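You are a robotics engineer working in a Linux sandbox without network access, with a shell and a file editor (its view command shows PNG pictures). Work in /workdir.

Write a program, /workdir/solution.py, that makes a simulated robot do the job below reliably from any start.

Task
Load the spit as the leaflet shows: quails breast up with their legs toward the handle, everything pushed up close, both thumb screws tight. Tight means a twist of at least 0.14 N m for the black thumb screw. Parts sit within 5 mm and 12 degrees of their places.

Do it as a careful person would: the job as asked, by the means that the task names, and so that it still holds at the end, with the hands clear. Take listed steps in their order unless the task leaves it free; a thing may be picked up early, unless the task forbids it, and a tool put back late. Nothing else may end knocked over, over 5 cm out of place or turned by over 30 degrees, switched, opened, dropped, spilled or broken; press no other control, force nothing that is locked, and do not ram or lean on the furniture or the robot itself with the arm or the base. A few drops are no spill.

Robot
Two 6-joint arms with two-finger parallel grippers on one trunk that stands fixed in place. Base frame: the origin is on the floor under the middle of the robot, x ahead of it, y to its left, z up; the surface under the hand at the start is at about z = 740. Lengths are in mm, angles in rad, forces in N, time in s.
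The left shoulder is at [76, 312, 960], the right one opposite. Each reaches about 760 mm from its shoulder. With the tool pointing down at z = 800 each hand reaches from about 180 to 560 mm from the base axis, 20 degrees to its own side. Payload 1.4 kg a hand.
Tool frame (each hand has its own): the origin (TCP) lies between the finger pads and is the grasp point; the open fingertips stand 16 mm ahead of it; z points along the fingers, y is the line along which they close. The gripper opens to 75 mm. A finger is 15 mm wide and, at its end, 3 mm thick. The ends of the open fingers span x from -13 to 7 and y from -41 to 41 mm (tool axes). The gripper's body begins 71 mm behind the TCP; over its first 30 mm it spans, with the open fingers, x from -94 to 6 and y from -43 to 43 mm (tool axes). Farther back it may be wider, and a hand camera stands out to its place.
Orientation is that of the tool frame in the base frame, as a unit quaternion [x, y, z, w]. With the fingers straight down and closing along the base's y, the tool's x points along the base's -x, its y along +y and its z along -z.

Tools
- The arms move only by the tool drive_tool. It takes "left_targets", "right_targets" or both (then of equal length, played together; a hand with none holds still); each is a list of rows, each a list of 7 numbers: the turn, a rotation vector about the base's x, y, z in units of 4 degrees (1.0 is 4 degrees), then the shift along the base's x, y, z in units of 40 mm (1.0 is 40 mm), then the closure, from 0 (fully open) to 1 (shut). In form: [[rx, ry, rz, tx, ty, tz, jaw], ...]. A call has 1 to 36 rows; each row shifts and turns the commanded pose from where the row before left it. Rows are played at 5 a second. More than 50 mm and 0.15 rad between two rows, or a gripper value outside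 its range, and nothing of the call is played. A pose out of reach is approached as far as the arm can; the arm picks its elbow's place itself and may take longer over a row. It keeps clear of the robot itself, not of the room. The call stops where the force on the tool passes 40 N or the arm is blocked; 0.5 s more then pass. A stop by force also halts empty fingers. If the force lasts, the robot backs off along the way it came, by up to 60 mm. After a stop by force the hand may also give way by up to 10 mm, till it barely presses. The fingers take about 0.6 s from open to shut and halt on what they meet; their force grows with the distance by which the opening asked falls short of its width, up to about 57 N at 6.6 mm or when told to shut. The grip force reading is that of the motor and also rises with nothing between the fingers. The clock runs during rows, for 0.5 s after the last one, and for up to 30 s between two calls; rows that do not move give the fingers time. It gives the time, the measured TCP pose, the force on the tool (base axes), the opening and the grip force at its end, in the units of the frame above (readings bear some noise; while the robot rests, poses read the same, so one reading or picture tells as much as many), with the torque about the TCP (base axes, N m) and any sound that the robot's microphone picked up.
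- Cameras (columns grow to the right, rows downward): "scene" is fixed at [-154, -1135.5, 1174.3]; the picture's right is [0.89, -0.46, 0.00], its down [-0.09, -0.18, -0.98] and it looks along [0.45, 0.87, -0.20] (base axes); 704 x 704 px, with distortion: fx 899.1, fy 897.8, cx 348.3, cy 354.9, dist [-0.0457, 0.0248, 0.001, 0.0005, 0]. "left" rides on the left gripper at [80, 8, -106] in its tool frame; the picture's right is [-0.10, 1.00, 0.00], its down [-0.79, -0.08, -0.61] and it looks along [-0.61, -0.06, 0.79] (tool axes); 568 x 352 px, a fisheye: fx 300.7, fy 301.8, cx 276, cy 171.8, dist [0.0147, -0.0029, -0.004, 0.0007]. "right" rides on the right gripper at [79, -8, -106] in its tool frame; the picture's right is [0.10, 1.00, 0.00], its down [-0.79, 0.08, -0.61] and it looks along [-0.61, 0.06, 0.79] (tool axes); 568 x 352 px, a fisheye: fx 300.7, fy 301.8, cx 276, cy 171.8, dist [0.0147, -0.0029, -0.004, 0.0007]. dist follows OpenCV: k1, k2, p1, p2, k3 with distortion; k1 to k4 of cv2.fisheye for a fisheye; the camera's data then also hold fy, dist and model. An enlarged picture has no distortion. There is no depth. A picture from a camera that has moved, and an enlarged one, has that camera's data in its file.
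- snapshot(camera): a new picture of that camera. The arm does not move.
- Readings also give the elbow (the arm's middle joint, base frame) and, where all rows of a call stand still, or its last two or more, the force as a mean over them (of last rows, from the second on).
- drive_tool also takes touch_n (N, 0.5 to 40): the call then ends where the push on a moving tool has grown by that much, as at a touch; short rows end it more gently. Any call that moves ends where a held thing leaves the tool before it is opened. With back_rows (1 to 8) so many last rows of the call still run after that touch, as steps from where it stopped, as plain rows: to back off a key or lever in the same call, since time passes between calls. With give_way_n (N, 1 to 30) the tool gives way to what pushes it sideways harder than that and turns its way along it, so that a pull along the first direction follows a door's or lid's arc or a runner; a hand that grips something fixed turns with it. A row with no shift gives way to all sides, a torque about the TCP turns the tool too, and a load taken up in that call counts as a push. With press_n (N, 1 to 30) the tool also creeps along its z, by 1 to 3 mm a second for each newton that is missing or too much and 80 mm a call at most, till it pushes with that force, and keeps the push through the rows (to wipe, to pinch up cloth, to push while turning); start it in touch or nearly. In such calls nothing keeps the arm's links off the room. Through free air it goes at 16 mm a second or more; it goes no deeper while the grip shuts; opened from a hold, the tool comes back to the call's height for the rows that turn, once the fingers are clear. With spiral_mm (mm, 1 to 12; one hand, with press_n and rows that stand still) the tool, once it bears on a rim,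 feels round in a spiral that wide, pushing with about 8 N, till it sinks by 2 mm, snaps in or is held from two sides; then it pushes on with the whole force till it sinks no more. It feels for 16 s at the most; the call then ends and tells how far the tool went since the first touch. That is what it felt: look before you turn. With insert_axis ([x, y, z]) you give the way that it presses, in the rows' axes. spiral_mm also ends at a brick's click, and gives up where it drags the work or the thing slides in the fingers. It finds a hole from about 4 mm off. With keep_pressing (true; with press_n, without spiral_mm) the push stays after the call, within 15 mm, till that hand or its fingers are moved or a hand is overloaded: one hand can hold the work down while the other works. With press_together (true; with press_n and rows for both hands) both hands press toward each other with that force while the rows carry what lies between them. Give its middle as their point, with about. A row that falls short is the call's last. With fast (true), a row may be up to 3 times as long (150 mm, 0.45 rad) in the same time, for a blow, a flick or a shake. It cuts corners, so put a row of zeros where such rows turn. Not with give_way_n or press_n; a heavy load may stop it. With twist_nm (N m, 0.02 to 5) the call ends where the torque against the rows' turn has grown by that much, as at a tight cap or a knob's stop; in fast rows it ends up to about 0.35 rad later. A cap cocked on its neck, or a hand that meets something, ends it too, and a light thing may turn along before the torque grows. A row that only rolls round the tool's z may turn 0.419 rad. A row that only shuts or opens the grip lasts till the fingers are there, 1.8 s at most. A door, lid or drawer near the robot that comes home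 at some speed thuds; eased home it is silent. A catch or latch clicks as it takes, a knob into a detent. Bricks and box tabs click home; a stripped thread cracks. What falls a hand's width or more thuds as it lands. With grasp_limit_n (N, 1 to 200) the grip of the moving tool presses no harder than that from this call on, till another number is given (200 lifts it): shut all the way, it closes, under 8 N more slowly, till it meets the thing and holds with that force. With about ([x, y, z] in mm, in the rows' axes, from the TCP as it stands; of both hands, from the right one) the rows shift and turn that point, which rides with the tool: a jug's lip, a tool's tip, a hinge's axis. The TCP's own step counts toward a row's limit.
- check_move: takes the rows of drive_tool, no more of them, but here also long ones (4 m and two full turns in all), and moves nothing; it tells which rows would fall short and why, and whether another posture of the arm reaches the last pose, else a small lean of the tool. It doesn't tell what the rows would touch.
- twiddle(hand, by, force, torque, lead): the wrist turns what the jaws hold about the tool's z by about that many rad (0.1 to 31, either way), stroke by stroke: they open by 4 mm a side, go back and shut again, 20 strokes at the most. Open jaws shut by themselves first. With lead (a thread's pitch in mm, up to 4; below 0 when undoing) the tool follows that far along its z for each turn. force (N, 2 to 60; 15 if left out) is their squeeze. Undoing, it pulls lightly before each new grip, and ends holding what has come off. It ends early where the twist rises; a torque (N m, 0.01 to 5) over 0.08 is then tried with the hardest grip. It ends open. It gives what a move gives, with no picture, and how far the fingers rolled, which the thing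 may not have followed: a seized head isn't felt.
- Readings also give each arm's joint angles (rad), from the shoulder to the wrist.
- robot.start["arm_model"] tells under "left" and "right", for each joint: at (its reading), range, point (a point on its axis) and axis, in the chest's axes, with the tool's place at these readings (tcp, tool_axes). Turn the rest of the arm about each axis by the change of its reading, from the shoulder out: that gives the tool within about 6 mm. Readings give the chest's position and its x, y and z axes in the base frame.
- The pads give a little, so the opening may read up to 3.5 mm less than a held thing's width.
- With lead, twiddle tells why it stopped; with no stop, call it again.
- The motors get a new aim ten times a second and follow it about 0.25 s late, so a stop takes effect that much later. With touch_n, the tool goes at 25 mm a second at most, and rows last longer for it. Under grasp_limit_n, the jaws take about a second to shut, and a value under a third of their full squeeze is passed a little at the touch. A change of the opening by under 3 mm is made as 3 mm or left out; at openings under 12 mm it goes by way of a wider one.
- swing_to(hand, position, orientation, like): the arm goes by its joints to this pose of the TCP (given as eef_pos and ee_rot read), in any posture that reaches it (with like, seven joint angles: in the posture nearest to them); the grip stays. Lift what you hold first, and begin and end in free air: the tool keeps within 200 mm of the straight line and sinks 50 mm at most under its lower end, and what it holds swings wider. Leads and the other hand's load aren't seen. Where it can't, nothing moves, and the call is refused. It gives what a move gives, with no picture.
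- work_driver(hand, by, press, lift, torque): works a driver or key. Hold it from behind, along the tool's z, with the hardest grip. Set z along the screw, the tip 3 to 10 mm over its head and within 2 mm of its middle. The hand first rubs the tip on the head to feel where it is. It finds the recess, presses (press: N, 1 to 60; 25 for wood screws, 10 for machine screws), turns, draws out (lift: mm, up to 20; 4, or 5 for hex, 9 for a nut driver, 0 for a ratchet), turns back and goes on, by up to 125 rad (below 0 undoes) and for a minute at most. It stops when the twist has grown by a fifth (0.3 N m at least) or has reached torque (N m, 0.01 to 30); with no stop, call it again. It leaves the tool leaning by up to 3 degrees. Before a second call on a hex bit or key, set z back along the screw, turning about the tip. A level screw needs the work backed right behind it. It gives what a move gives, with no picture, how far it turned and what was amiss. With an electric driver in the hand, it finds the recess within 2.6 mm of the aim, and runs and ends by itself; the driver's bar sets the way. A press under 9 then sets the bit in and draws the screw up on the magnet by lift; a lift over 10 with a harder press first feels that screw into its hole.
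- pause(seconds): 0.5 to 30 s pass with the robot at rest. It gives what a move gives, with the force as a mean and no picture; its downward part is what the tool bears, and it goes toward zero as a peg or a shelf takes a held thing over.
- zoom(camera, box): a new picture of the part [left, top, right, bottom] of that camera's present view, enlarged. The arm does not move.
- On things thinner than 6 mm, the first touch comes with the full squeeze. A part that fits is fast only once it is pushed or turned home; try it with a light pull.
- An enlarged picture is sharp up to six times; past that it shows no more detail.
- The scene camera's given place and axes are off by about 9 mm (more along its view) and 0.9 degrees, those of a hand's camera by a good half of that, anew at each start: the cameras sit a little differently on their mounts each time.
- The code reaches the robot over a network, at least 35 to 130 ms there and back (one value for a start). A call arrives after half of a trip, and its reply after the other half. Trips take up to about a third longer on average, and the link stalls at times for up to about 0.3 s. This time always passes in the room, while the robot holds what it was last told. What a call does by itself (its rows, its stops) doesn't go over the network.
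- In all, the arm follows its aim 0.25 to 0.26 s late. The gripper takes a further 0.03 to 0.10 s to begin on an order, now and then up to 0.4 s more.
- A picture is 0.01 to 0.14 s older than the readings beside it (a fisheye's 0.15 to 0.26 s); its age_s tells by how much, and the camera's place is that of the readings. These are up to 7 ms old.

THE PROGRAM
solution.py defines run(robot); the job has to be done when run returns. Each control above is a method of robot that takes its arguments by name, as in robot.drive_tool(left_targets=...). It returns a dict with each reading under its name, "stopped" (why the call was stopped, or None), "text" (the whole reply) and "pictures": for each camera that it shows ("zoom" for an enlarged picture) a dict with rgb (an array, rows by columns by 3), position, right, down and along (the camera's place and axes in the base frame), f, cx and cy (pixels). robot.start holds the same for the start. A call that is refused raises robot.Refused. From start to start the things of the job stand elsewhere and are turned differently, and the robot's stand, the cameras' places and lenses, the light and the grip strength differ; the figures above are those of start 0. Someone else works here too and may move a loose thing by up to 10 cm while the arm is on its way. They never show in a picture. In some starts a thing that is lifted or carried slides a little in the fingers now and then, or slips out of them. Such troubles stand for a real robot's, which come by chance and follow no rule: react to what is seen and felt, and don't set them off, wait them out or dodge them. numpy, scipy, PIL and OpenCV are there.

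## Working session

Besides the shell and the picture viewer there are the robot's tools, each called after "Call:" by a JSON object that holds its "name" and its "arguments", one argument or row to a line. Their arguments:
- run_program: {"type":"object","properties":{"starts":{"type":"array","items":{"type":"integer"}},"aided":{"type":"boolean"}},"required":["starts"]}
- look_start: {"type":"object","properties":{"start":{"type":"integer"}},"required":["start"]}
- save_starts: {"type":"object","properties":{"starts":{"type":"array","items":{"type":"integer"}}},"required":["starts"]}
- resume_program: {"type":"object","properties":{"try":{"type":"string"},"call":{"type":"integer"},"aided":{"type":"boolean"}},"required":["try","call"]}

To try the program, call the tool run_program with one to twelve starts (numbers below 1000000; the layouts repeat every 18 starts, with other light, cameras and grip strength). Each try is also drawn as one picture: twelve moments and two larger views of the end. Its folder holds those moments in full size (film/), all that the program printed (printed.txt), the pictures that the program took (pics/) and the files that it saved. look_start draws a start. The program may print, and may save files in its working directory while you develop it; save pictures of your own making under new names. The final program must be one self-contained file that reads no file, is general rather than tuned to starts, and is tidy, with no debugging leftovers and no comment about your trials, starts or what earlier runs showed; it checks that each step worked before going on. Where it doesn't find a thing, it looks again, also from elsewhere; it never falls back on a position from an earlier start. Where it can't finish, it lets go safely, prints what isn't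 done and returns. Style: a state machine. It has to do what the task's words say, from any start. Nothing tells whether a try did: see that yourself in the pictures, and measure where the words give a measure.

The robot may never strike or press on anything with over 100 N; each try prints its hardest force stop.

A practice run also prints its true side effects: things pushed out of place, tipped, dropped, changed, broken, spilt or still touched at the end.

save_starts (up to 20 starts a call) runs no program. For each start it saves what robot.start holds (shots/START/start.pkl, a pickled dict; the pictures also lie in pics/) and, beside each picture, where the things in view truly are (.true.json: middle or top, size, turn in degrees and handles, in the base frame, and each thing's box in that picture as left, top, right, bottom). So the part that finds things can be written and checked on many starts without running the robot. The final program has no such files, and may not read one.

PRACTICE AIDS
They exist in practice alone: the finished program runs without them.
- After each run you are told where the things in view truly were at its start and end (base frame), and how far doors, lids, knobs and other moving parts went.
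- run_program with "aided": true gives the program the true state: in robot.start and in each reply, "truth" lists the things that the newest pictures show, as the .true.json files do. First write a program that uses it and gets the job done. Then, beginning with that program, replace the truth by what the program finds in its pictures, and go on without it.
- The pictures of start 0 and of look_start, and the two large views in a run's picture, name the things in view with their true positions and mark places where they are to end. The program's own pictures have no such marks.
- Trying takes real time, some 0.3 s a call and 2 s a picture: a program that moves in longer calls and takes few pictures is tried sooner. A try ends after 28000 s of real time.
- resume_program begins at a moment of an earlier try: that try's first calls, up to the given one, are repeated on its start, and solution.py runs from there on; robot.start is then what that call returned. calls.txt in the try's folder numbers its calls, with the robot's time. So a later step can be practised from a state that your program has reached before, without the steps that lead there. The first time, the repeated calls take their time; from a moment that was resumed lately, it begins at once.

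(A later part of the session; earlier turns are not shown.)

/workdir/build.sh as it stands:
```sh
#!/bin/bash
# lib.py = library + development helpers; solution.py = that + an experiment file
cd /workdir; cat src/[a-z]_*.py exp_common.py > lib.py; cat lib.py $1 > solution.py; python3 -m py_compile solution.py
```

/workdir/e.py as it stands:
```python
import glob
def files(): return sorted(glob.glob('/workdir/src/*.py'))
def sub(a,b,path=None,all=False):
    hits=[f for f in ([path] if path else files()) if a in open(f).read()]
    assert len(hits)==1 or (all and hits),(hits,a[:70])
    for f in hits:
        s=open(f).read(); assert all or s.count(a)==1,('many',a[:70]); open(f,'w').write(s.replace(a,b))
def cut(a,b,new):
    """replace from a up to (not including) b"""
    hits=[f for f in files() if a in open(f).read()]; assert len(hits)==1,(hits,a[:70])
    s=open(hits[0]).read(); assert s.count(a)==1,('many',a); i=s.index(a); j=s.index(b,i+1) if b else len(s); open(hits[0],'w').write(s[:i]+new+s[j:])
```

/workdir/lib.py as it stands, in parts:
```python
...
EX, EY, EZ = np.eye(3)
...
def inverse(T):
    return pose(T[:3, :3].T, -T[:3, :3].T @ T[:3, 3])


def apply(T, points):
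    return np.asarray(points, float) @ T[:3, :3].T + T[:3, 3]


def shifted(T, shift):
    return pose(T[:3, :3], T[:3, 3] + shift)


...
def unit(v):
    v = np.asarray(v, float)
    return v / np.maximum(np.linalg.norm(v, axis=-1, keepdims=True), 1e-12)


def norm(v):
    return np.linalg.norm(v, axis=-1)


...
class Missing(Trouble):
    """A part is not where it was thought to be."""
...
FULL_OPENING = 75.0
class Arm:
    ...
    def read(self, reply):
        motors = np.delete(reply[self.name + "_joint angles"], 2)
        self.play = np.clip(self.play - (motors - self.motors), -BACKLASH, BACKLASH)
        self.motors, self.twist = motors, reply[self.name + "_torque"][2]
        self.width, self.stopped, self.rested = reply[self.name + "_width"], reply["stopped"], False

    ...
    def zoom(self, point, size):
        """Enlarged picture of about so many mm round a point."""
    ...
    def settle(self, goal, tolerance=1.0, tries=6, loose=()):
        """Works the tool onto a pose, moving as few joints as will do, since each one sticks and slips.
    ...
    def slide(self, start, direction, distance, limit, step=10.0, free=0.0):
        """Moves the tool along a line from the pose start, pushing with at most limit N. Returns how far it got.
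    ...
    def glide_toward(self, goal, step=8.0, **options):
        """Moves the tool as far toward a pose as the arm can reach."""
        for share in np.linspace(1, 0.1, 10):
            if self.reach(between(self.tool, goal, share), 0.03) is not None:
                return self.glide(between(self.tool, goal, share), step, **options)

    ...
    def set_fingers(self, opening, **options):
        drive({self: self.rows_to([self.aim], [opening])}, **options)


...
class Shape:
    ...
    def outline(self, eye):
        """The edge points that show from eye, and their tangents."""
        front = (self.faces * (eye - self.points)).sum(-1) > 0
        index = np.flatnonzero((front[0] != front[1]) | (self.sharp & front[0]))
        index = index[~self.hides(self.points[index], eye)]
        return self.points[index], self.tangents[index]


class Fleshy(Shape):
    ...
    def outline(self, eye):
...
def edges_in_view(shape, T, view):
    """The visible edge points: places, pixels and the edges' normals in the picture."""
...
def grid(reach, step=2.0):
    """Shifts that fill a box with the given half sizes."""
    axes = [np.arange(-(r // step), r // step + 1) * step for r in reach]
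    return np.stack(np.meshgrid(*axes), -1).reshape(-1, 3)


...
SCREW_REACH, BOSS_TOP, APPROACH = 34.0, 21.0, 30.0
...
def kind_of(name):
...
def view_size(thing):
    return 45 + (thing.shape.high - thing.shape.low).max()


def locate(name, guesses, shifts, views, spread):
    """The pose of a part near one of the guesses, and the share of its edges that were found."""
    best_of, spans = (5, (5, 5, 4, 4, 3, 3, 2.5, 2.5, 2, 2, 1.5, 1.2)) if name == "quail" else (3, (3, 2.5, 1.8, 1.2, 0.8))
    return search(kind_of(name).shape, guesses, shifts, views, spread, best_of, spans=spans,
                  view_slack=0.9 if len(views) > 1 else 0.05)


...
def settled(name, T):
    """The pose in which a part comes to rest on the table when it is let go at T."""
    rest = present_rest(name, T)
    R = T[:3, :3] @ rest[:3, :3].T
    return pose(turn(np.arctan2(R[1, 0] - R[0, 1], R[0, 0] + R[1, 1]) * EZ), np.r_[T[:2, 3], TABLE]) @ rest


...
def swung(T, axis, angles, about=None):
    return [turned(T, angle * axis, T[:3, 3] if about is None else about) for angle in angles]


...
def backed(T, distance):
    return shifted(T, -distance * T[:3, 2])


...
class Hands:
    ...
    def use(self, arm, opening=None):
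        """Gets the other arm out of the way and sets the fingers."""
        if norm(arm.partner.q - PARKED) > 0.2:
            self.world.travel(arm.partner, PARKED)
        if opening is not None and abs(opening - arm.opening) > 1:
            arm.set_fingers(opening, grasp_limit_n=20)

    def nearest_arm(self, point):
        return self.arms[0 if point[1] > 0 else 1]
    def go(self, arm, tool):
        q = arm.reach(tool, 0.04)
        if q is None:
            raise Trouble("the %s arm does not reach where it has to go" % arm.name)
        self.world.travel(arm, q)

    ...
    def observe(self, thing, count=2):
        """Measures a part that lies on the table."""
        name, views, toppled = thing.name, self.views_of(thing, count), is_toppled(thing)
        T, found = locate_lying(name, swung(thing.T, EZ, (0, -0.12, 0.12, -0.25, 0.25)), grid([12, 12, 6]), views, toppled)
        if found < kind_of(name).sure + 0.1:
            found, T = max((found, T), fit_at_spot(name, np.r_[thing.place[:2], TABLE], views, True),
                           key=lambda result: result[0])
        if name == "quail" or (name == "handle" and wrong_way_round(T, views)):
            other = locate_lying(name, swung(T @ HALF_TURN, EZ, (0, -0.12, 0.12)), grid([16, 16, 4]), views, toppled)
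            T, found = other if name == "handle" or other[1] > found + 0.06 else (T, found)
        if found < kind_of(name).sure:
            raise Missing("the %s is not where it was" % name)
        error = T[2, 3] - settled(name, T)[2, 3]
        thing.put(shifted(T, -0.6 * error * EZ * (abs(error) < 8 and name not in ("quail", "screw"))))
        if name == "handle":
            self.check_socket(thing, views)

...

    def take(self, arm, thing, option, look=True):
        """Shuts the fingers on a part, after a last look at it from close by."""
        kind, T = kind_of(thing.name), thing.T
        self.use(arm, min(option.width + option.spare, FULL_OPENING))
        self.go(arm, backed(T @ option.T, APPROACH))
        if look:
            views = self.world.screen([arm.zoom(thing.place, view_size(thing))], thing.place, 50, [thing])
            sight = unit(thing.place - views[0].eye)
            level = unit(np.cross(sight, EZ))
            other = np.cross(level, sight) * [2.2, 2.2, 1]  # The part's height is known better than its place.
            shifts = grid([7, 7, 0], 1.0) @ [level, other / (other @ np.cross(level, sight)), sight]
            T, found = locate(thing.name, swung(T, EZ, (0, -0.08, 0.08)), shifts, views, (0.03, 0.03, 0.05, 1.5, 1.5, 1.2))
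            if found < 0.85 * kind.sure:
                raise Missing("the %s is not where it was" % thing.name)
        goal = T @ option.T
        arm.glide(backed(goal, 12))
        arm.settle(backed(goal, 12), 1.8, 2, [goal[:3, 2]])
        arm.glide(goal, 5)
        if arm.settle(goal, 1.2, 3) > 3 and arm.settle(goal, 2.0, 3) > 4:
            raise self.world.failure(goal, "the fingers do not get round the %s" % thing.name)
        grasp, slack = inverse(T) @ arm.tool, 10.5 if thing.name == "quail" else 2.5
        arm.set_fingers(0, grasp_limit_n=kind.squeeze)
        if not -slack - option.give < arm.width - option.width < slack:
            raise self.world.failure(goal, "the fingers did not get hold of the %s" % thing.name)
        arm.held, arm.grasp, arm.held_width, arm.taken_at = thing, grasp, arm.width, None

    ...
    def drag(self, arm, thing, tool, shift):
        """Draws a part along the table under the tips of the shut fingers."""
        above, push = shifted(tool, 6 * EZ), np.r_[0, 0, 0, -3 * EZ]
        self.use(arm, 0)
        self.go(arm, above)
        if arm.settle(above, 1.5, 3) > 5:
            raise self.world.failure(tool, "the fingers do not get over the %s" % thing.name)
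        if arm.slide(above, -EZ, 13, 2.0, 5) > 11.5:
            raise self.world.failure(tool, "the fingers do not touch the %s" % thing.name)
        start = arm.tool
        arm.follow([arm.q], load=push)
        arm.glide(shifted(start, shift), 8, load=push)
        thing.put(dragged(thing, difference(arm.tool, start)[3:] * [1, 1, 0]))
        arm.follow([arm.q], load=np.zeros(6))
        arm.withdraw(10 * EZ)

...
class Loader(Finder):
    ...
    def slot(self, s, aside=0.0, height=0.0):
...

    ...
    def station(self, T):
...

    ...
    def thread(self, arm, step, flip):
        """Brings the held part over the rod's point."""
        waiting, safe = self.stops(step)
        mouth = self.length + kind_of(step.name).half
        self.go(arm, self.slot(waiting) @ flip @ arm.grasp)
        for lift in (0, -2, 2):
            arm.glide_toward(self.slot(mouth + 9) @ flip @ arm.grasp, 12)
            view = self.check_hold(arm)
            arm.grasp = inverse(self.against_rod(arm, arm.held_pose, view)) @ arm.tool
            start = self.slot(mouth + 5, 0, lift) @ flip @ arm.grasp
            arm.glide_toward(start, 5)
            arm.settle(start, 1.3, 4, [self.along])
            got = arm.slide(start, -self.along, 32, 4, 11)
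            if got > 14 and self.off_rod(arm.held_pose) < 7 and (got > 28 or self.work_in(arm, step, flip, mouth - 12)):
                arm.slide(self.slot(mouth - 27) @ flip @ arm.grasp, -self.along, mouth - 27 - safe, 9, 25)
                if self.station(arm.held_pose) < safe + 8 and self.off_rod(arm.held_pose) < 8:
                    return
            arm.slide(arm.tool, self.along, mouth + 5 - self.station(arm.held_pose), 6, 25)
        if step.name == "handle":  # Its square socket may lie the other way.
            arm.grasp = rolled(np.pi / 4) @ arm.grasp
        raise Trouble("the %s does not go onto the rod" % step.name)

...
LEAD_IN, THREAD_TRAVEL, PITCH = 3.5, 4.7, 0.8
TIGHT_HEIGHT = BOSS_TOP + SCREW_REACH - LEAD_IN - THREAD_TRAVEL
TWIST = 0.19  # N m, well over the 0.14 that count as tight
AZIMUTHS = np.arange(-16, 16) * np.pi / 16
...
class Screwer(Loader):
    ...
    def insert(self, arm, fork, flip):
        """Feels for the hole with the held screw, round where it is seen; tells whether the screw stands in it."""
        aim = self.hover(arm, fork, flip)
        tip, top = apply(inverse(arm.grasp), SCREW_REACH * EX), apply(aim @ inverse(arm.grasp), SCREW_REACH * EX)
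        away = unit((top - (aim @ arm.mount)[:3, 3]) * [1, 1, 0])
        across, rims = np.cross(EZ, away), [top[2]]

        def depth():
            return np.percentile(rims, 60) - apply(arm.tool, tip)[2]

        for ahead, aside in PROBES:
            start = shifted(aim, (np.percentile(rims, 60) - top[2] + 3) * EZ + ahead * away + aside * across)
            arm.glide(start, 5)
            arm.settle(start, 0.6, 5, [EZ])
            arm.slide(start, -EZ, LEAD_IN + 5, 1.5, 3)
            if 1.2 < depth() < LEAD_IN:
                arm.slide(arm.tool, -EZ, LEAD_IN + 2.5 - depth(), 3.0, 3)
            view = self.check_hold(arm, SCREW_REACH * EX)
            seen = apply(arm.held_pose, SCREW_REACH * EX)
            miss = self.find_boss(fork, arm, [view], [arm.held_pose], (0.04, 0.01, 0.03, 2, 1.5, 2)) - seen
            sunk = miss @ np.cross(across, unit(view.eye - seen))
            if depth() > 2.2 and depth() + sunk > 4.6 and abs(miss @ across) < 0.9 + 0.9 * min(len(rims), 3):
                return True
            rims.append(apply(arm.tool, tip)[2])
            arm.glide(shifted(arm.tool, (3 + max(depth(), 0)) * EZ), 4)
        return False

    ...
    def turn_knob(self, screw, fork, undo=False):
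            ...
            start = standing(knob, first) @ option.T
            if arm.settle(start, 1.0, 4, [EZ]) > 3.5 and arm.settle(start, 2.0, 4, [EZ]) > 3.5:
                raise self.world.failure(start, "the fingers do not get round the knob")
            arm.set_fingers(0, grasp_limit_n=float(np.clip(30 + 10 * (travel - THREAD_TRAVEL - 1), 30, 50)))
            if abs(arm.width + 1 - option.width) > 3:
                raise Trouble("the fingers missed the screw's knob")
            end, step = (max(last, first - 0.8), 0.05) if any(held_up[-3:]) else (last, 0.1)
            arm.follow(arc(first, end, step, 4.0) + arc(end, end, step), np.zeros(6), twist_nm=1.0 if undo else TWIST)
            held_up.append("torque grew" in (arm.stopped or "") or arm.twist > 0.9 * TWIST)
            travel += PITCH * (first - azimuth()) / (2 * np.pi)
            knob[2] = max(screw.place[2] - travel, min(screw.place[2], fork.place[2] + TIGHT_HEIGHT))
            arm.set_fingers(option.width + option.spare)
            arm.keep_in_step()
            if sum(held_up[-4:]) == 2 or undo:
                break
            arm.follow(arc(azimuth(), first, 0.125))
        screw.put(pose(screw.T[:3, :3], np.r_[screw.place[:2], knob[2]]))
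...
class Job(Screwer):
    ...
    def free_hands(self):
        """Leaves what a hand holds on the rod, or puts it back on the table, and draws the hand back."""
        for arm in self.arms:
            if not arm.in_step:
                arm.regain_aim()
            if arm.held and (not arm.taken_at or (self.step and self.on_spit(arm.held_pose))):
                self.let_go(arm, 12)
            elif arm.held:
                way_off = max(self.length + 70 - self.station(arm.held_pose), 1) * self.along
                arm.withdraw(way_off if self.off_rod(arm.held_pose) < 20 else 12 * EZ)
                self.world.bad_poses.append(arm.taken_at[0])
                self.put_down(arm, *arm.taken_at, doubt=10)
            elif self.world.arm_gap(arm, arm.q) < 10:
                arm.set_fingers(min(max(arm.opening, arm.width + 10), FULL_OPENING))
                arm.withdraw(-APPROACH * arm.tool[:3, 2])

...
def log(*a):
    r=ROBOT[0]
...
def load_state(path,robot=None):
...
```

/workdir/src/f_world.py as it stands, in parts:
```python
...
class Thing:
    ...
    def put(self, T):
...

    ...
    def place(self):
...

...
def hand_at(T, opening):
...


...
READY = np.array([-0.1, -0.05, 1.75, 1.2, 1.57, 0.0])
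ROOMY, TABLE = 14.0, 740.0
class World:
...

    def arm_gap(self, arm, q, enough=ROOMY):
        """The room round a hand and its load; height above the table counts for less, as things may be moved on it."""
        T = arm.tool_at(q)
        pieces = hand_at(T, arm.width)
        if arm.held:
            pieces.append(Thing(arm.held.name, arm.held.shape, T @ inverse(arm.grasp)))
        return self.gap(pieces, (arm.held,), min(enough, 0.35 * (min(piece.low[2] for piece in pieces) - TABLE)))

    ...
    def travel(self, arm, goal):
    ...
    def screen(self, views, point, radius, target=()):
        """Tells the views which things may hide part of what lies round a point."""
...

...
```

View /workdir/v/a.png

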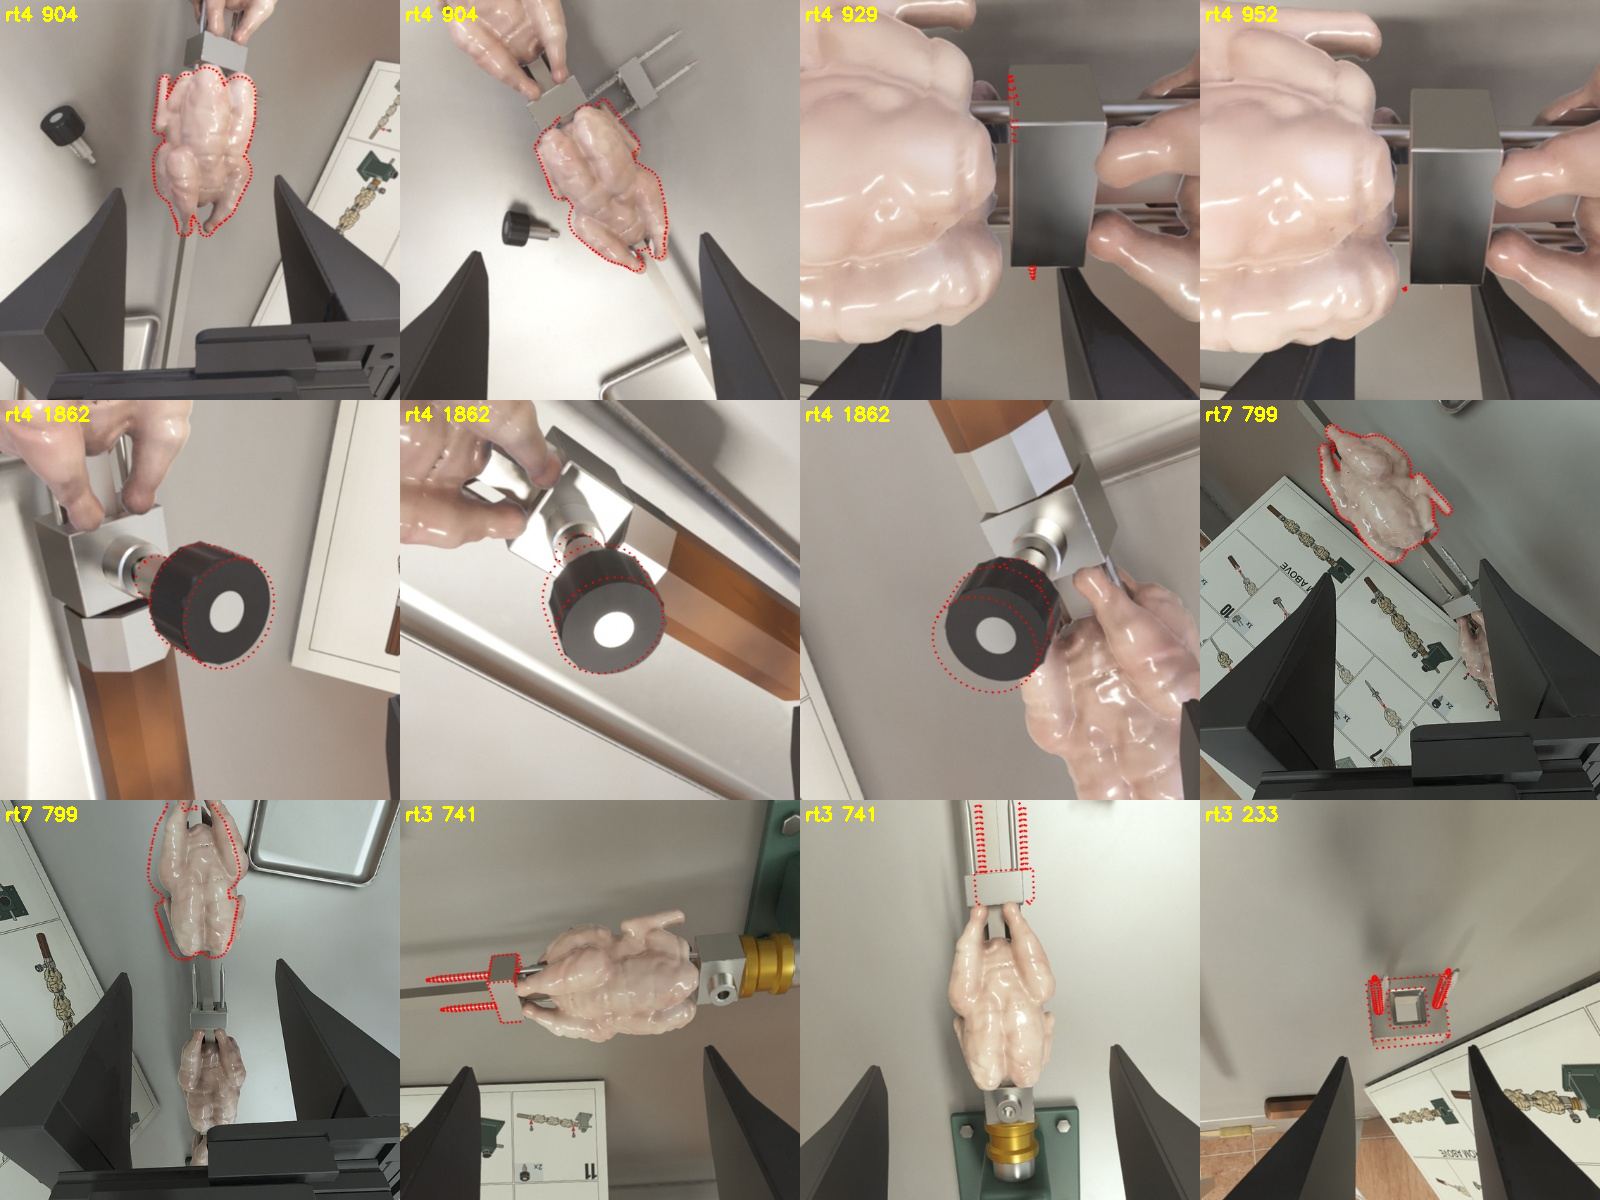

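```bash
cd /workdir && cat > t54.py <<'EOF'
import glob,re,sys,numpy as np,collections
np.set_printoptions(precision=2,linewidth=200)
for key in sys.argv[2:]:
  print('==',key)
  for d in sorted(glob.glob('runs/%s_*'%sys.argv[1])):
    L=open(d+'/log.txt').read().split('\n'); on={l.split()[0] for l in L if ' on rod ' in l or 'not seen on the rod' in l}
    v=[float(l.split(key)[1].split()[0]) for l in L if '  '+key+' ' in l and ('fit_on_rod' not in key or l.split()[0] in on)]
    if v: print(d[5:].ljust(12),len(v),np.percentile(v,[0,10,25,50,90]))
EOF
python3 t54.py "04[89]" "fit_on_rod quail" "observe quail" "check_hold quail"
```

```text
== fit_on_rod quail
048_start1   39 [0.09 0.11 0.12 0.13 0.72]
048_start10  18 [0.57 0.62 0.69 0.72 0.78]
048_start11  16 [0.49 0.65 0.69 0.74 0.79]
048_start12  23 [0.54 0.58 0.62 0.68 0.74]
048_start13  13 [0.53 0.57 0.61 0.72 0.76]
048_start14  10 [0.51 0.55 0.6  0.68 0.7 ]
048_start2   14 [0.56 0.59 0.6  0.66 0.71]
048_start27  13 [0.58 0.61 0.69 0.72 0.77]
048_start6   14 [0.5  0.61 0.66 0.71 0.76]
049_start0   12 [0.46 0.49 0.51 0.59 0.73]
049_start1   13 [0.66 0.69 0.73 0.75 0.78]
049_start13  16 [0.54 0.55 0.59 0.63 0.74]
049_start14  15 [0.51 0.55 0.66 0.68 0.73]
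049_start15  12 [0.62 0.74 0.75 0.77 0.79]
049_start17  13 [0.52 0.56 0.63 0.71 0.79]
049_start3   13 [0.52 0.7  0.7  0.73 0.77]
049_start4   21 [0.38 0.49 0.51 0.57 0.74]
049_start7   17 [0.39 0.43 0.66 0.7  0.74]
049_start8   17 [0.42 0.48 0.57 0.7  0.75]
== observe quail
048_start1   30 [0.16 0.2  0.25 0.28 0.73]
048_start10  10 [0.27 0.28 0.3  0.54 0.76]
048_start11  6 [0.29 0.29 0.29 0.5  0.79]
048_start12  8 [0.28 0.3  0.32 0.53 0.77]
048_start13  6 [0.3  0.3  0.3  0.48 0.8 ]
048_start14  10 [0.25 0.27 0.3  0.49 0.77]
048_start2   6 [0.31 0.32 0.33 0.52 0.77]
048_start27  6 [0.32 0.33 0.36 0.54 0.78]
048_start6   10 [0.24 0.24 0.3  0.53 0.75]
049_start0   6 [0.3  0.3  0.3  0.49 0.72]
049_start1   6 [0.28 0.29 0.29 0.51 0.74]
049_start13  6 [0.3  0.3  0.32 0.52 0.81]
049_start14  6 [0.25 0.28 0.3  0.47 0.75]
049_start15  6 [0.25 0.27 0.3  0.54 0.79]
049_start17  6 [0.32 0.32 0.33 0.53 0.79]
049_start3   6 [0.32 0.33 0.36 0.57 0.77]
049_start4   10 [0.27 0.31 0.32 0.48 0.75]
049_start7   6 [0.26 0.26 0.27 0.51 0.73]
049_start8   6 [0.26 0.28 0.3  0.49 0.76]
== check_hold quail
048_start1   7 [0.37 0.38 0.4  0.42 0.67]
048_start10  10 [0.33 0.43 0.58 0.67 0.73]
048_start11  6 [0.6  0.6  0.61 0.64 0.65]
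048_start12  6 [0.47 0.49 0.51 0.54 0.57]
048_start13  6 [0.38 0.41 0.44 0.46 0.54]
048_start14  7 [0.32 0.43 0.52 0.59 0.72]
048_start2   6 [0.58 0.6  0.64 0.69 0.72]
048_start27  6 [0.61 0.61 0.62 0.66 0.68]
048_start6   10 [0.64 0.65 0.68 0.72 0.78]
049_start0   6 [0.56 0.58 0.61 0.65 0.68]
049_start1   6 [0.67 0.69 0.71 0.72 0.76]
049_start13  6 [0.52 0.54 0.57 0.64 0.74]
049_start14  6 [0.55 0.59 0.63 0.63 0.67]
049_start15  6 [0.63 0.65 0.67 0.69 0.74]
049_start17  6 [0.53 0.53 0.54 0.58 0.62]
049_start3   6 [0.56 0.61 0.67 0.68 0.69]
049_start4   6 [0.63 0.65 0.66 0.69 0.73]
049_start7   6 [0.65 0.67 0.69 0.69 0.74]
049_start8   6 [0.69 0.69 0.7  0.72 0.75]
```

```bash
cd /workdir && cat > t55.py <<'EOF'
from dev import *
import re
X=[];Y=[]
for d in sorted(glob.glob('runs/04[89]_*')):
    rows=[]
    for f in sorted(glob.glob(d+'/f*_observe_*.pkl')):
        if f[-6:-4] not in('do','ha','be','en'): continue
        D=load_state(f); m=re.findall(r'-?\d+',D['truth'])
        if D['f']<.5 or not m: continue
        T=D['T']; P=apply(T,(17.5,0,5) if D['name']=='end fork' else (0,0,0)); t=np.array(m[:3],float)
        if norm(P-t)>20 or t[2]>765: continue
        s=np.mean([unit(T[:3,3]-v.eye) for v in D['views']],0); e=T[2,3]-settled(D['name'],T)[2,3]
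        rows.append((t,P-t,e*s/min(s[2],-.5)))
    if len(rows)<8: continue
    t,r,c=(np.array(a) for a in zip(*rows)); n=len(t)
    A=np.r_[np.c_[np.ones(n),np.zeros(n),-t[:,1],t[:,0]],np.c_[np.zeros(n),np.ones(n),t[:,0],t[:,1]]]
    res=lambda v:(lambda b:b-A@np.linalg.lstsq(A,b,rcond=None)[0])(np.r_[v[:,0],v[:,1]])
    X+=list(res(c));Y+=list(res(r)); print(d,n,*['%.2f'%res(r-k*c).std() for k in (0,.3,.6,.9)],'z %.1f %.1f'%(r[:,2].mean(),r[:,2].std()))
X,Y=np.array(X),np.array(Y); print(X@Y/(X@X))
EOF
timeout 300 python3 t55.py
```

```text
runs/048_start1 10 0.69 0.65 0.62 0.60 z 0.0 1.3
runs/048_start10 14 1.07 1.04 1.03 1.05 z 0.3 1.5
runs/048_start11 15 0.78 0.77 0.78 0.82 z 0.5 1.7
runs/048_start12 14 0.86 0.79 0.74 0.71 z -0.2 1.4
runs/048_start13 16 1.71 1.67 1.65 1.66 z 0.0 2.6
runs/048_start14 104 0.91 0.86 0.82 0.80 z 1.3 1.1
runs/048_start2 11 1.02 0.99 1.01 1.08 z 1.0 2.1
runs/048_start27 15 0.64 0.68 0.73 0.81 z -0.1 1.2
runs/048_start6 10 0.56 0.56 0.58 0.61 z 0.5 0.9
runs/049_start0 14 1.06 0.98 0.91 0.86 z -0.3 1.5
runs/049_start1 11 0.72 0.71 0.72 0.73 z 0.0 1.3
runs/049_start13 16 0.84 0.86 0.92 1.03 z 0.3 2.4
runs/049_start14 19 1.10 1.04 1.01 1.00 z 0.8 2.0
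runs/049_start15 11 0.65 0.67 0.72 0.78 z -0.3 1.4
runs/049_start17 34 1.40 1.24 1.15 1.14 z 1.0 2.5
runs/049_start3 20 1.05 0.94 0.88 0.89 z -0.2 1.9
runs/049_start4 14 0.73 0.74 0.77 0.83 z 0.9 1.8
runs/049_start7 10 0.82 0.83 0.84 0.87 z 1.2 0.2
runs/049_start8 12 0.94 0.90 0.88 0.88 z 0.8 1.2
0.6748724043042308
```

```bash
cd /workdir && cat > TQ <<'EOF'
#!/bin/bash
for d in /workdir/runs/$1_*; do n=$(grep -c " stroke " $d/log.txt 2>/dev/null); [ "$n" -gt 0 ] 2>/dev/null && { echo -n "${d##*/}: "; grep -E " stroke | swing " $d/log.txt | python3 -c "
import sys,re
o=[]
for l in sys.stdin:
    if ' swing ' in l: o.append('|'+l.split()[2][0]); continue
    b=re.findall(r'\[([^\]]*)\]',l); t=b[2].split(); st='torque grew' in l
    o.append('%.0f'%float(t[2])+('*' if st else '')+('(%.0f)'%-float(b[0].split()[2]) if st or float(t[2])>15 else ''))
print(' '.join(o))"; }; done
EOF
chmod +x TQ; ./TQ 049; grep -h "torque grew" runs/049_start1/log.txt | head -4 | cut -c1-330
```

```text
049_start0: |l 3 7 5 4 4 5 4 3 4 5 4 1 -1 2 26(145) 18(45) |r 3 1 -1 -1 1 6 3 4 2 8 -1 2 5 3 3 0 5 -3*(111) 0*(18)
049_start1: |l 2 2 1 2 6 5 3 3 4 -1 5 5 6 15 -4*(10) 8*(10) |r 7 4 3 5 6 1 4 4 2 3 2 5 6 -3*(146) 1*(2)
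049_start13: |l 4 1 6 2 5 1 1 2 1 5 1 5 5 -1 1 5 -1*(38) 3*(8) |r 4 -3 7 0 0 -2 1 -3 -2 -1 3 1 3 -2 7 1 1 17(124) 4 5 0*(12) 23(46) |r -1 |r 18(123) 27(45)
049_start14: |l 3 3 5 -2 4 3 4 -3 2 3 4 0 6 4 3 2 0*(51) 21*(22) |r 1 3 0 3 -2 3 2 6 3 1 6 1 5 3 2 1 1 15*(119) 15*(11) |r -14 |r 31(123) 15*(28)
049_start15: |l 1 4 3 4 5 2 1 7 4 5 3 3 -1 1*(145) -3*(18) |r 4 5 5 10 5 7 5 7 3 4 4 3 8 2 8 6 8*(33) 5 5*(3)
049_start17: |l 3 -1 7 1 1 0 2 0 -2 1 -3 2 1 6 -1 -2 -2 0*(121) 1*(6) |r 4 0 1 5 1 0 3 -1 0 -2 3 -1 3 4 0 3 -7*(105) 18*(11)
049_start3: |l 5 1 3 4 3 2 3 3 4 1 2 4 3 -5*(137) 19(43) |r 4 6 1 3 6 2 7 3 6 6 4 7 3 3 19(145) 0*(4)
049_start4: |l 2 5 1 2 5 1 2 4 0 3 2 4 -1 -1*(132) -4*(5) |l 4 7 7 1 4 2 5 3 4 7 0 7 5 6 2 6 -3*(26) 24(43)
049_start7: |l 1 5 -1 3 3 4 1 0 4 3 -2 0 5 2*(141) 1*(14) |r 5 3 1 1 0 4 1 3 -1 3 7 3 -1 1 7 1 1 34(122) 34(44) |r -8 |r 26(122) 11*(12) |r -5 |r -3*(118) 32(43)
049_start8: |l 0 3 2 2 1 2 0 3 1 7 1 -2 -1 19(155) 3*(8) |r 1 4 2 4 3 2 1 -2 6 -4 6 0 2 2 8 4 0 11 11*(27) -3*(22) |r -8 |r -5*(116) 11 12*(20)
1320 !! drive_tool {'stopped': 'stopped in row 4 (left hand): the torque grew by the amount asked; the commanded pose is now the measured one'}
1320   stroke r[-0.8 -0.4 -10.4] d[1.5 0.2 -0.3] [0.0 -2.0 -4.0] 23.5 stopped in row 4 (left hand): the torque grew by the amount asked; the commanded pose is now the measured one
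1326 !! drive_tool {'stopped': 'stopped in row 6 (left hand): the torque grew by the amount asked; the commanded pose is now the measured one'}
1326   stroke r[-0.8 -0.1 -9.5] d[0.7 -0.1 -0.0] [2.0 -2.0 8.0] 23.5 stopped in row 6 (left hand): the torque grew by the amount asked; the commanded pose is now the measured one
```

```bash
cd /workdir && cat > ed15.py <<'EOF'
from e import *
sub('''    def arm_gap(self, arm, q, enough=ROOMY):''','''    def arm_gap(self, arm, q, enough=ROOMY, opening=None):''')
sub('''        pieces = hand_at(T, arm.width)
        if arm.held:''','''        pieces = hand_at(T, arm.width if opening is None else opening)
        if arm.held:''')
sub('''        """Gets the other arm out of the way and sets the fingers."""''','''        """Gets the other arm out of the way and sets the fingers, at a place where they have room for it."""''')
sub('''        if opening is not None and abs(opening - arm.opening) > 1:
''','''        if opening is not None and abs(opening - arm.opening) > 1:
            if any(self.world.arm_gap(arm, arm.q, 2.0, width) < 2 for width in np.linspace(arm.width, opening, 4)[1:]):
                self.world.travel(arm, READY)
''')
sub('''                arm.set_fingers(min(max(arm.opening, arm.width + 10), FULL_OPENING))
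''','''                arm.set_fingers(arm.opening or min(arm.width + 8, FULL_OPENING))
''')
sub('''        thing.put(shifted(T, -0.6 * error * EZ * (abs(error) < 8 and name not in ("quail", "screw"))))
''','''        sight = np.mean([unit(T[:3, 3] - view.eye) for view in views], 0)  # A false height comes of a false distance.
        thing.put(shifted(T, 0.6 * error * sight / max(-sight[2], 0.5) * (abs(error) < 8 and name not in ("quail", "screw"))))
''')
cut('''    def take(self, arm, thing, option, look=True):''','''        goal = T @ option.T
''','''    def last_look(self, arm, thing):
        """The pose of a part as seen by the hand that is about to touch it, if that hand can see it."""
        view, = self.world.screen([arm.zoom(thing.place, view_size(thing))], thing.place, 50, [thing])
        whole, _ = thing.shape.outline(apply(inverse(thing.T), view.eye))
        if len(edges_in_view(thing.shape, thing.T, view)[0]) < 0.2 * len(whole):
            return thing.T
        sight = unit(thing.place - view.eye)
        level = unit(np.cross(sight, EZ))
        other = np.cross(level, sight) * [2.2, 2.2, 1]  # The part's height is known better than its place.
        shifts = grid([7, 7, 0], 1.0) @ [level, other / (other @ np.cross(level, sight)), sight]
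        T, found = locate(thing.name, swung(thing.T, EZ, (0, -0.08, 0.08)), shifts, [view], (0.03, 0.03, 0.05, 1.5, 1.5, 1.2))
        if found < 0.85 * kind_of(thing.name).sure:
            self.world.bad_poses.append(backed(arm.tool, -APPROACH))
            raise Missing("the %s is not where it was" % thing.name)
        return T

    def take(self, arm, thing, option, look=True):
        """Shuts the fingers on a part, after a last look at it from close by."""
        self.use(arm, min(option.width + option.spare, FULL_OPENING))
        self.go(arm, backed(thing.T @ option.T, APPROACH))
        T = self.last_look(arm, thing) if look else thing.T
''')
sub('''arm.set_fingers(0, grasp_limit_n=kind.squeeze)''','''arm.set_fingers(0, grasp_limit_n=kind_of(thing.name).squeeze)''')
sub('''        above, push = shifted(tool, 6 * EZ), np.r_[0, 0, 0, -3 * EZ]
        self.use(arm, 0)
        self.go(arm, above)
        if arm.settle(above, 1.5, 3) > 5:''','''        tips, push = apply(tool, 16 * EZ), np.r_[0, 0, 0, -3 * EZ]
        self.use(arm, 0)
        self.go(arm, shifted(tool, 6 * EZ))
        above = shifted(tool, apply(self.last_look(arm, thing) @ inverse(thing.T), tips) - tips + 6 * EZ)
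        if arm.settle(above, 1.5, 4) > 5:''')
sub('''arm.slide(above, -EZ, 13, 2.0, 5) > 11.5''','''arm.slide(above, -EZ, 14.5, 2.0, 5) > 13''')
sub('''            if depth() > 2.2 and depth() + sunk > 4.6 and abs(miss @ across) < 0.9 + 0.9 * min(len(rims), 3):
''','''            centred = abs(miss @ across) < 0.9 + 0.9 * min(len(rims), 3) and abs(miss @ away) < 6
            if centred and 2.2 < depth() < LEAD_IN + 3.5 and depth() + sunk > 4.6:
''')
sub('''arm.slide(arm.tool, self.along, mouth + 5 - self.station(arm.held_pose), 6, 25)''','''arm.slide(arm.tool, self.along, waiting - 10 - self.station(arm.held_pose), 6, 25)
            arm.glide_toward(self.slot(waiting - 10) @ flip @ arm.grasp)''')
sub('''arm.twist > 0.9 * TWIST''','''arm.twist > TWIST + WRIST_FRICTION''')
sub('''TWIST = 0.19  # N m, well over the 0.14 that count as tight''','''TWIST, WRIST_FRICTION = 0.19, 0.045  # N m; 0.14 count as tight''')
EOF
rm -rf /tmp/src_bak; cp -r src /tmp/src_bak; python3 ed15.py || { rm -rf src; cp -r /tmp/src_bak src; echo RESTORED; }; ./build.sh exp9.py; python3 lint.py; sed -n 1,60p src/f_world.py | grep -n "def failure" -A8
cat > t56.py <<'EOF'
import glob,re,numpy as np
np.set_printoptions(precision=1,suppress=True)
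for d in sorted(glob.glob('runs/04[89]_*')):
    L=open(d+'/log.txt').read().split('\n'); out=[]
    for i,l in enumerate(L):
        if ' azimuth ' in l: rim=None
        if '  boss ' in l:
            b,t,tool=(np.array(x.split(),float) for x in re.findall(r'\[([^\]]*)\]',l))
            if rim is None: rim=b[2]; out.append('|'); continue
            z=[re.findall(r'TRUE \[.*, (\d+)\]',m)[0] for m in L[i-4:i] if 'check_hold' in m][-1]
            away=(t-tool)*[1,1,0]; away/=np.linalg.norm(away)
            out.append('%s:d%.1f/a%.1f/c%.1f'%(z[1:],rim-t[2],(b-t)@away,(b-t)@np.cross([0,0,1],away)))
    print(d[5:],*out[:14])
EOF
python3 t56.py
```

```text
unused globals []
unknown attrs ['CORNER', 'SIZE', 'STEP']
unused attrs ['__doc__', 'advance', 'back_off', 'change_hands', 'close_up', 'fetch', 'find_parts', 'gauge', 'give_up', 'inspect', 'recover', 'review', 'set_screw', 'shoot', 'turn_screw']
bad call take 1011
long lines []
46:    def failure(self, tool, text):
47-        """Notes a pose of the tool that has led to a trouble, and returns that trouble."""
48-        self.bad_poses.append(tool)
49-        return Trouble(text)
50-
51:    def failures_near(self, tool):
52-        return sum(norm(tool[:3, 3] - T[:3, 3]) < 14 and (tool * T)[:3, :3].sum() > 2.9 for T in self.bad_poses)
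53-
54-    def named(self, *names):
55-        return [thing for thing in self.things if thing.name in names]
56-
57-    def gap(self, pieces, skip=(), enough=ROOMY):
58-        """The least distance from the pieces to the things that are not skipped."""
59-        least = enough
048_start1
048_start10 | 61:d-0.3/a-7.2/c0.6 61:d-0.5/a-1.6/c-1.0 61:d-0.8/a-8.8/c0.7 61:d-0.4/a-2.2/c-3.0 58:d2.0/a-3.3/c0.5 | 57:d4.6/a0.2/c0.3
048_start11 | 61:d-1.4/a-5.4/c-0.3 61:d-2.4/a-4.0/c-1.6 61:d-0.6/a-8.1/c-1.1 61:d-1.5/a-5.4/c-1.9 57:d2.5/a-1.7/c1.7 57:d2.1/a-1.9/c1.7 61:d-1.3/a-4.6/c-3.2 61:d-1.4/a-7.2/c-3.3 | 57:d3.6/a-0.3/c1.4 | 57:d4.6/a1.9/c-0.1
048_start12 | 60:d0.9/a-3.2/c0.7 61:d1.5/a2.0/c-0.5 57:d5.7/a-3.5/c0.9 | 57:d6.1/a-1.3/c-0.0
048_start13 | 61:d-3.5/a-0.3/c3.3 58:d-0.4/a0.8/c0.6 61:d-2.7/a-3.2/c1.2 61:d-2.5/a-1.0/c1.0 61:d-3.3/a0.1/c4.4 58:d-0.3/a-7.4/c2.4 60:d-2.0/a-3.6/c5.2 61:d-2.8/a-3.1/c1.6 | 60:d-2.5/a-2.7/c-1.8 57:d-0.4/a-2.8/c-1.4 61:d-3.0/a-4.7/c-1.9 60:d-2.3/a-3.3/c-0.4
048_start14
048_start17
048_start2 | 57:d3.5/a0.6/c0.1 | 57:d2.8/a4.0/c0.0
048_start27 | 60:d0.9/a-0.7/c0.1 61:d0.5/a1.1/c-1.2 57:d4.9/a-3.3/c0.9 | 57:d4.2/a0.5/c0.3
048_start6 | 61:d-1.4/a-3.2/c-0.2 61:d-1.0/a-2.9/c-0.2 61:d-0.9/a-4.5/c0.8 61:d-1.6/a-4.6/c-0.7 61:d-1.1/a-3.4/c-4.2 61:d-1.2/a-7.9/c-0.9 61:d-0.6/a-4.6/c-0.8 61:d-1.2/a-6.4/c0.2 | 57:d3.0/a-1.3/c0.1 | 57:d4.8/a-2.3/c1.6
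049_start0 | 61:d-0.7/a-4.1/c0.4 57:d3.2/a-3.6/c0.4 | 57:d3.7/a-3.6/c0.7
049_start1 | 61:d4.4/a1.0/c3.2 61:d2.2/a0.7/c1.7 57:d7.8/a-3.6/c-0.5 | 57:d5.1/a-1.6/c0.4
049_start13 | 57:d5.2/a0.1/c0.1 | 57:d4.5/a0.1/c-0.3
049_start14 | 61:d-0.3/a0.9/c-1.2 61:d0.0/a3.5/c-1.0 57:d3.3/a-0.6/c0.2 | 61:d1.0/a-2.5/c0.1 61:d-0.3/a-2.0/c0.2 61:d0.0/a-5.8/c-0.8 61:d0.3/a-1.9/c-1.6 61:d-0.5/a-3.3/c0.4 61:d0.4/a-2.3/c-5.1 61:d0.9/a0.6/c-0.1 56:d5.0/a1.5/c-7.2 57:d3.9/a-1.9/c1.9
049_start15 | 61:d0.0/a-5.1/c-1.2 60:d0.1/a-4.4/c-0.2 61:d-0.6/a-5.2/c0.0 61:d-0.1/a-5.3/c-3.9 60:d-0.2/a-4.4/c0.2 61:d-0.3/a-5.8/c0.5 57:d3.2/a0.2/c-0.3 | 57:d3.5/a0.5/c0.3
049_start17 | 61:d0.7/a1.1/c1.3 61:d1.5/a0.9/c1.6 57:d5.9/a0.8/c-0.3 | 57:d4.5/a1.0/c0.2
049_start3 | 61:d-0.7/a-6.3/c-0.4 57:d3.1/a-1.5/c0.2 | 57:d4.8/a-0.3/c0.1
049_start4 | 57:d4.1/a-2.9/c0.6 | 57:d4.5/a-2.1/c1.0
049_start7 | 61:d0.3/a-2.8/c-1.4 61:d0.2/a-0.5/c-0.8 57:d4.4/a-3.7/c1.4 | 57:d4.6/a1.2/c0.5
049_start8 | 61:d-0.8/a-4.2/c-0.1 60:d0.6/a0.1/c2.0 61:d-1.0/a-4.2/c-2.0 61:d-0.4/a-4.4/c-1.5 61:d0.2/a-3.1/c4.5 61:d-0.8/a-4.5/c-2.1 57:d4.3/a-1.2/c2.4 | 61:d1.9/a-0.4/c-1.9 52:d9.0/a12.0/c-3.3 | 57:d3.9/a0.6/c-0.1
```

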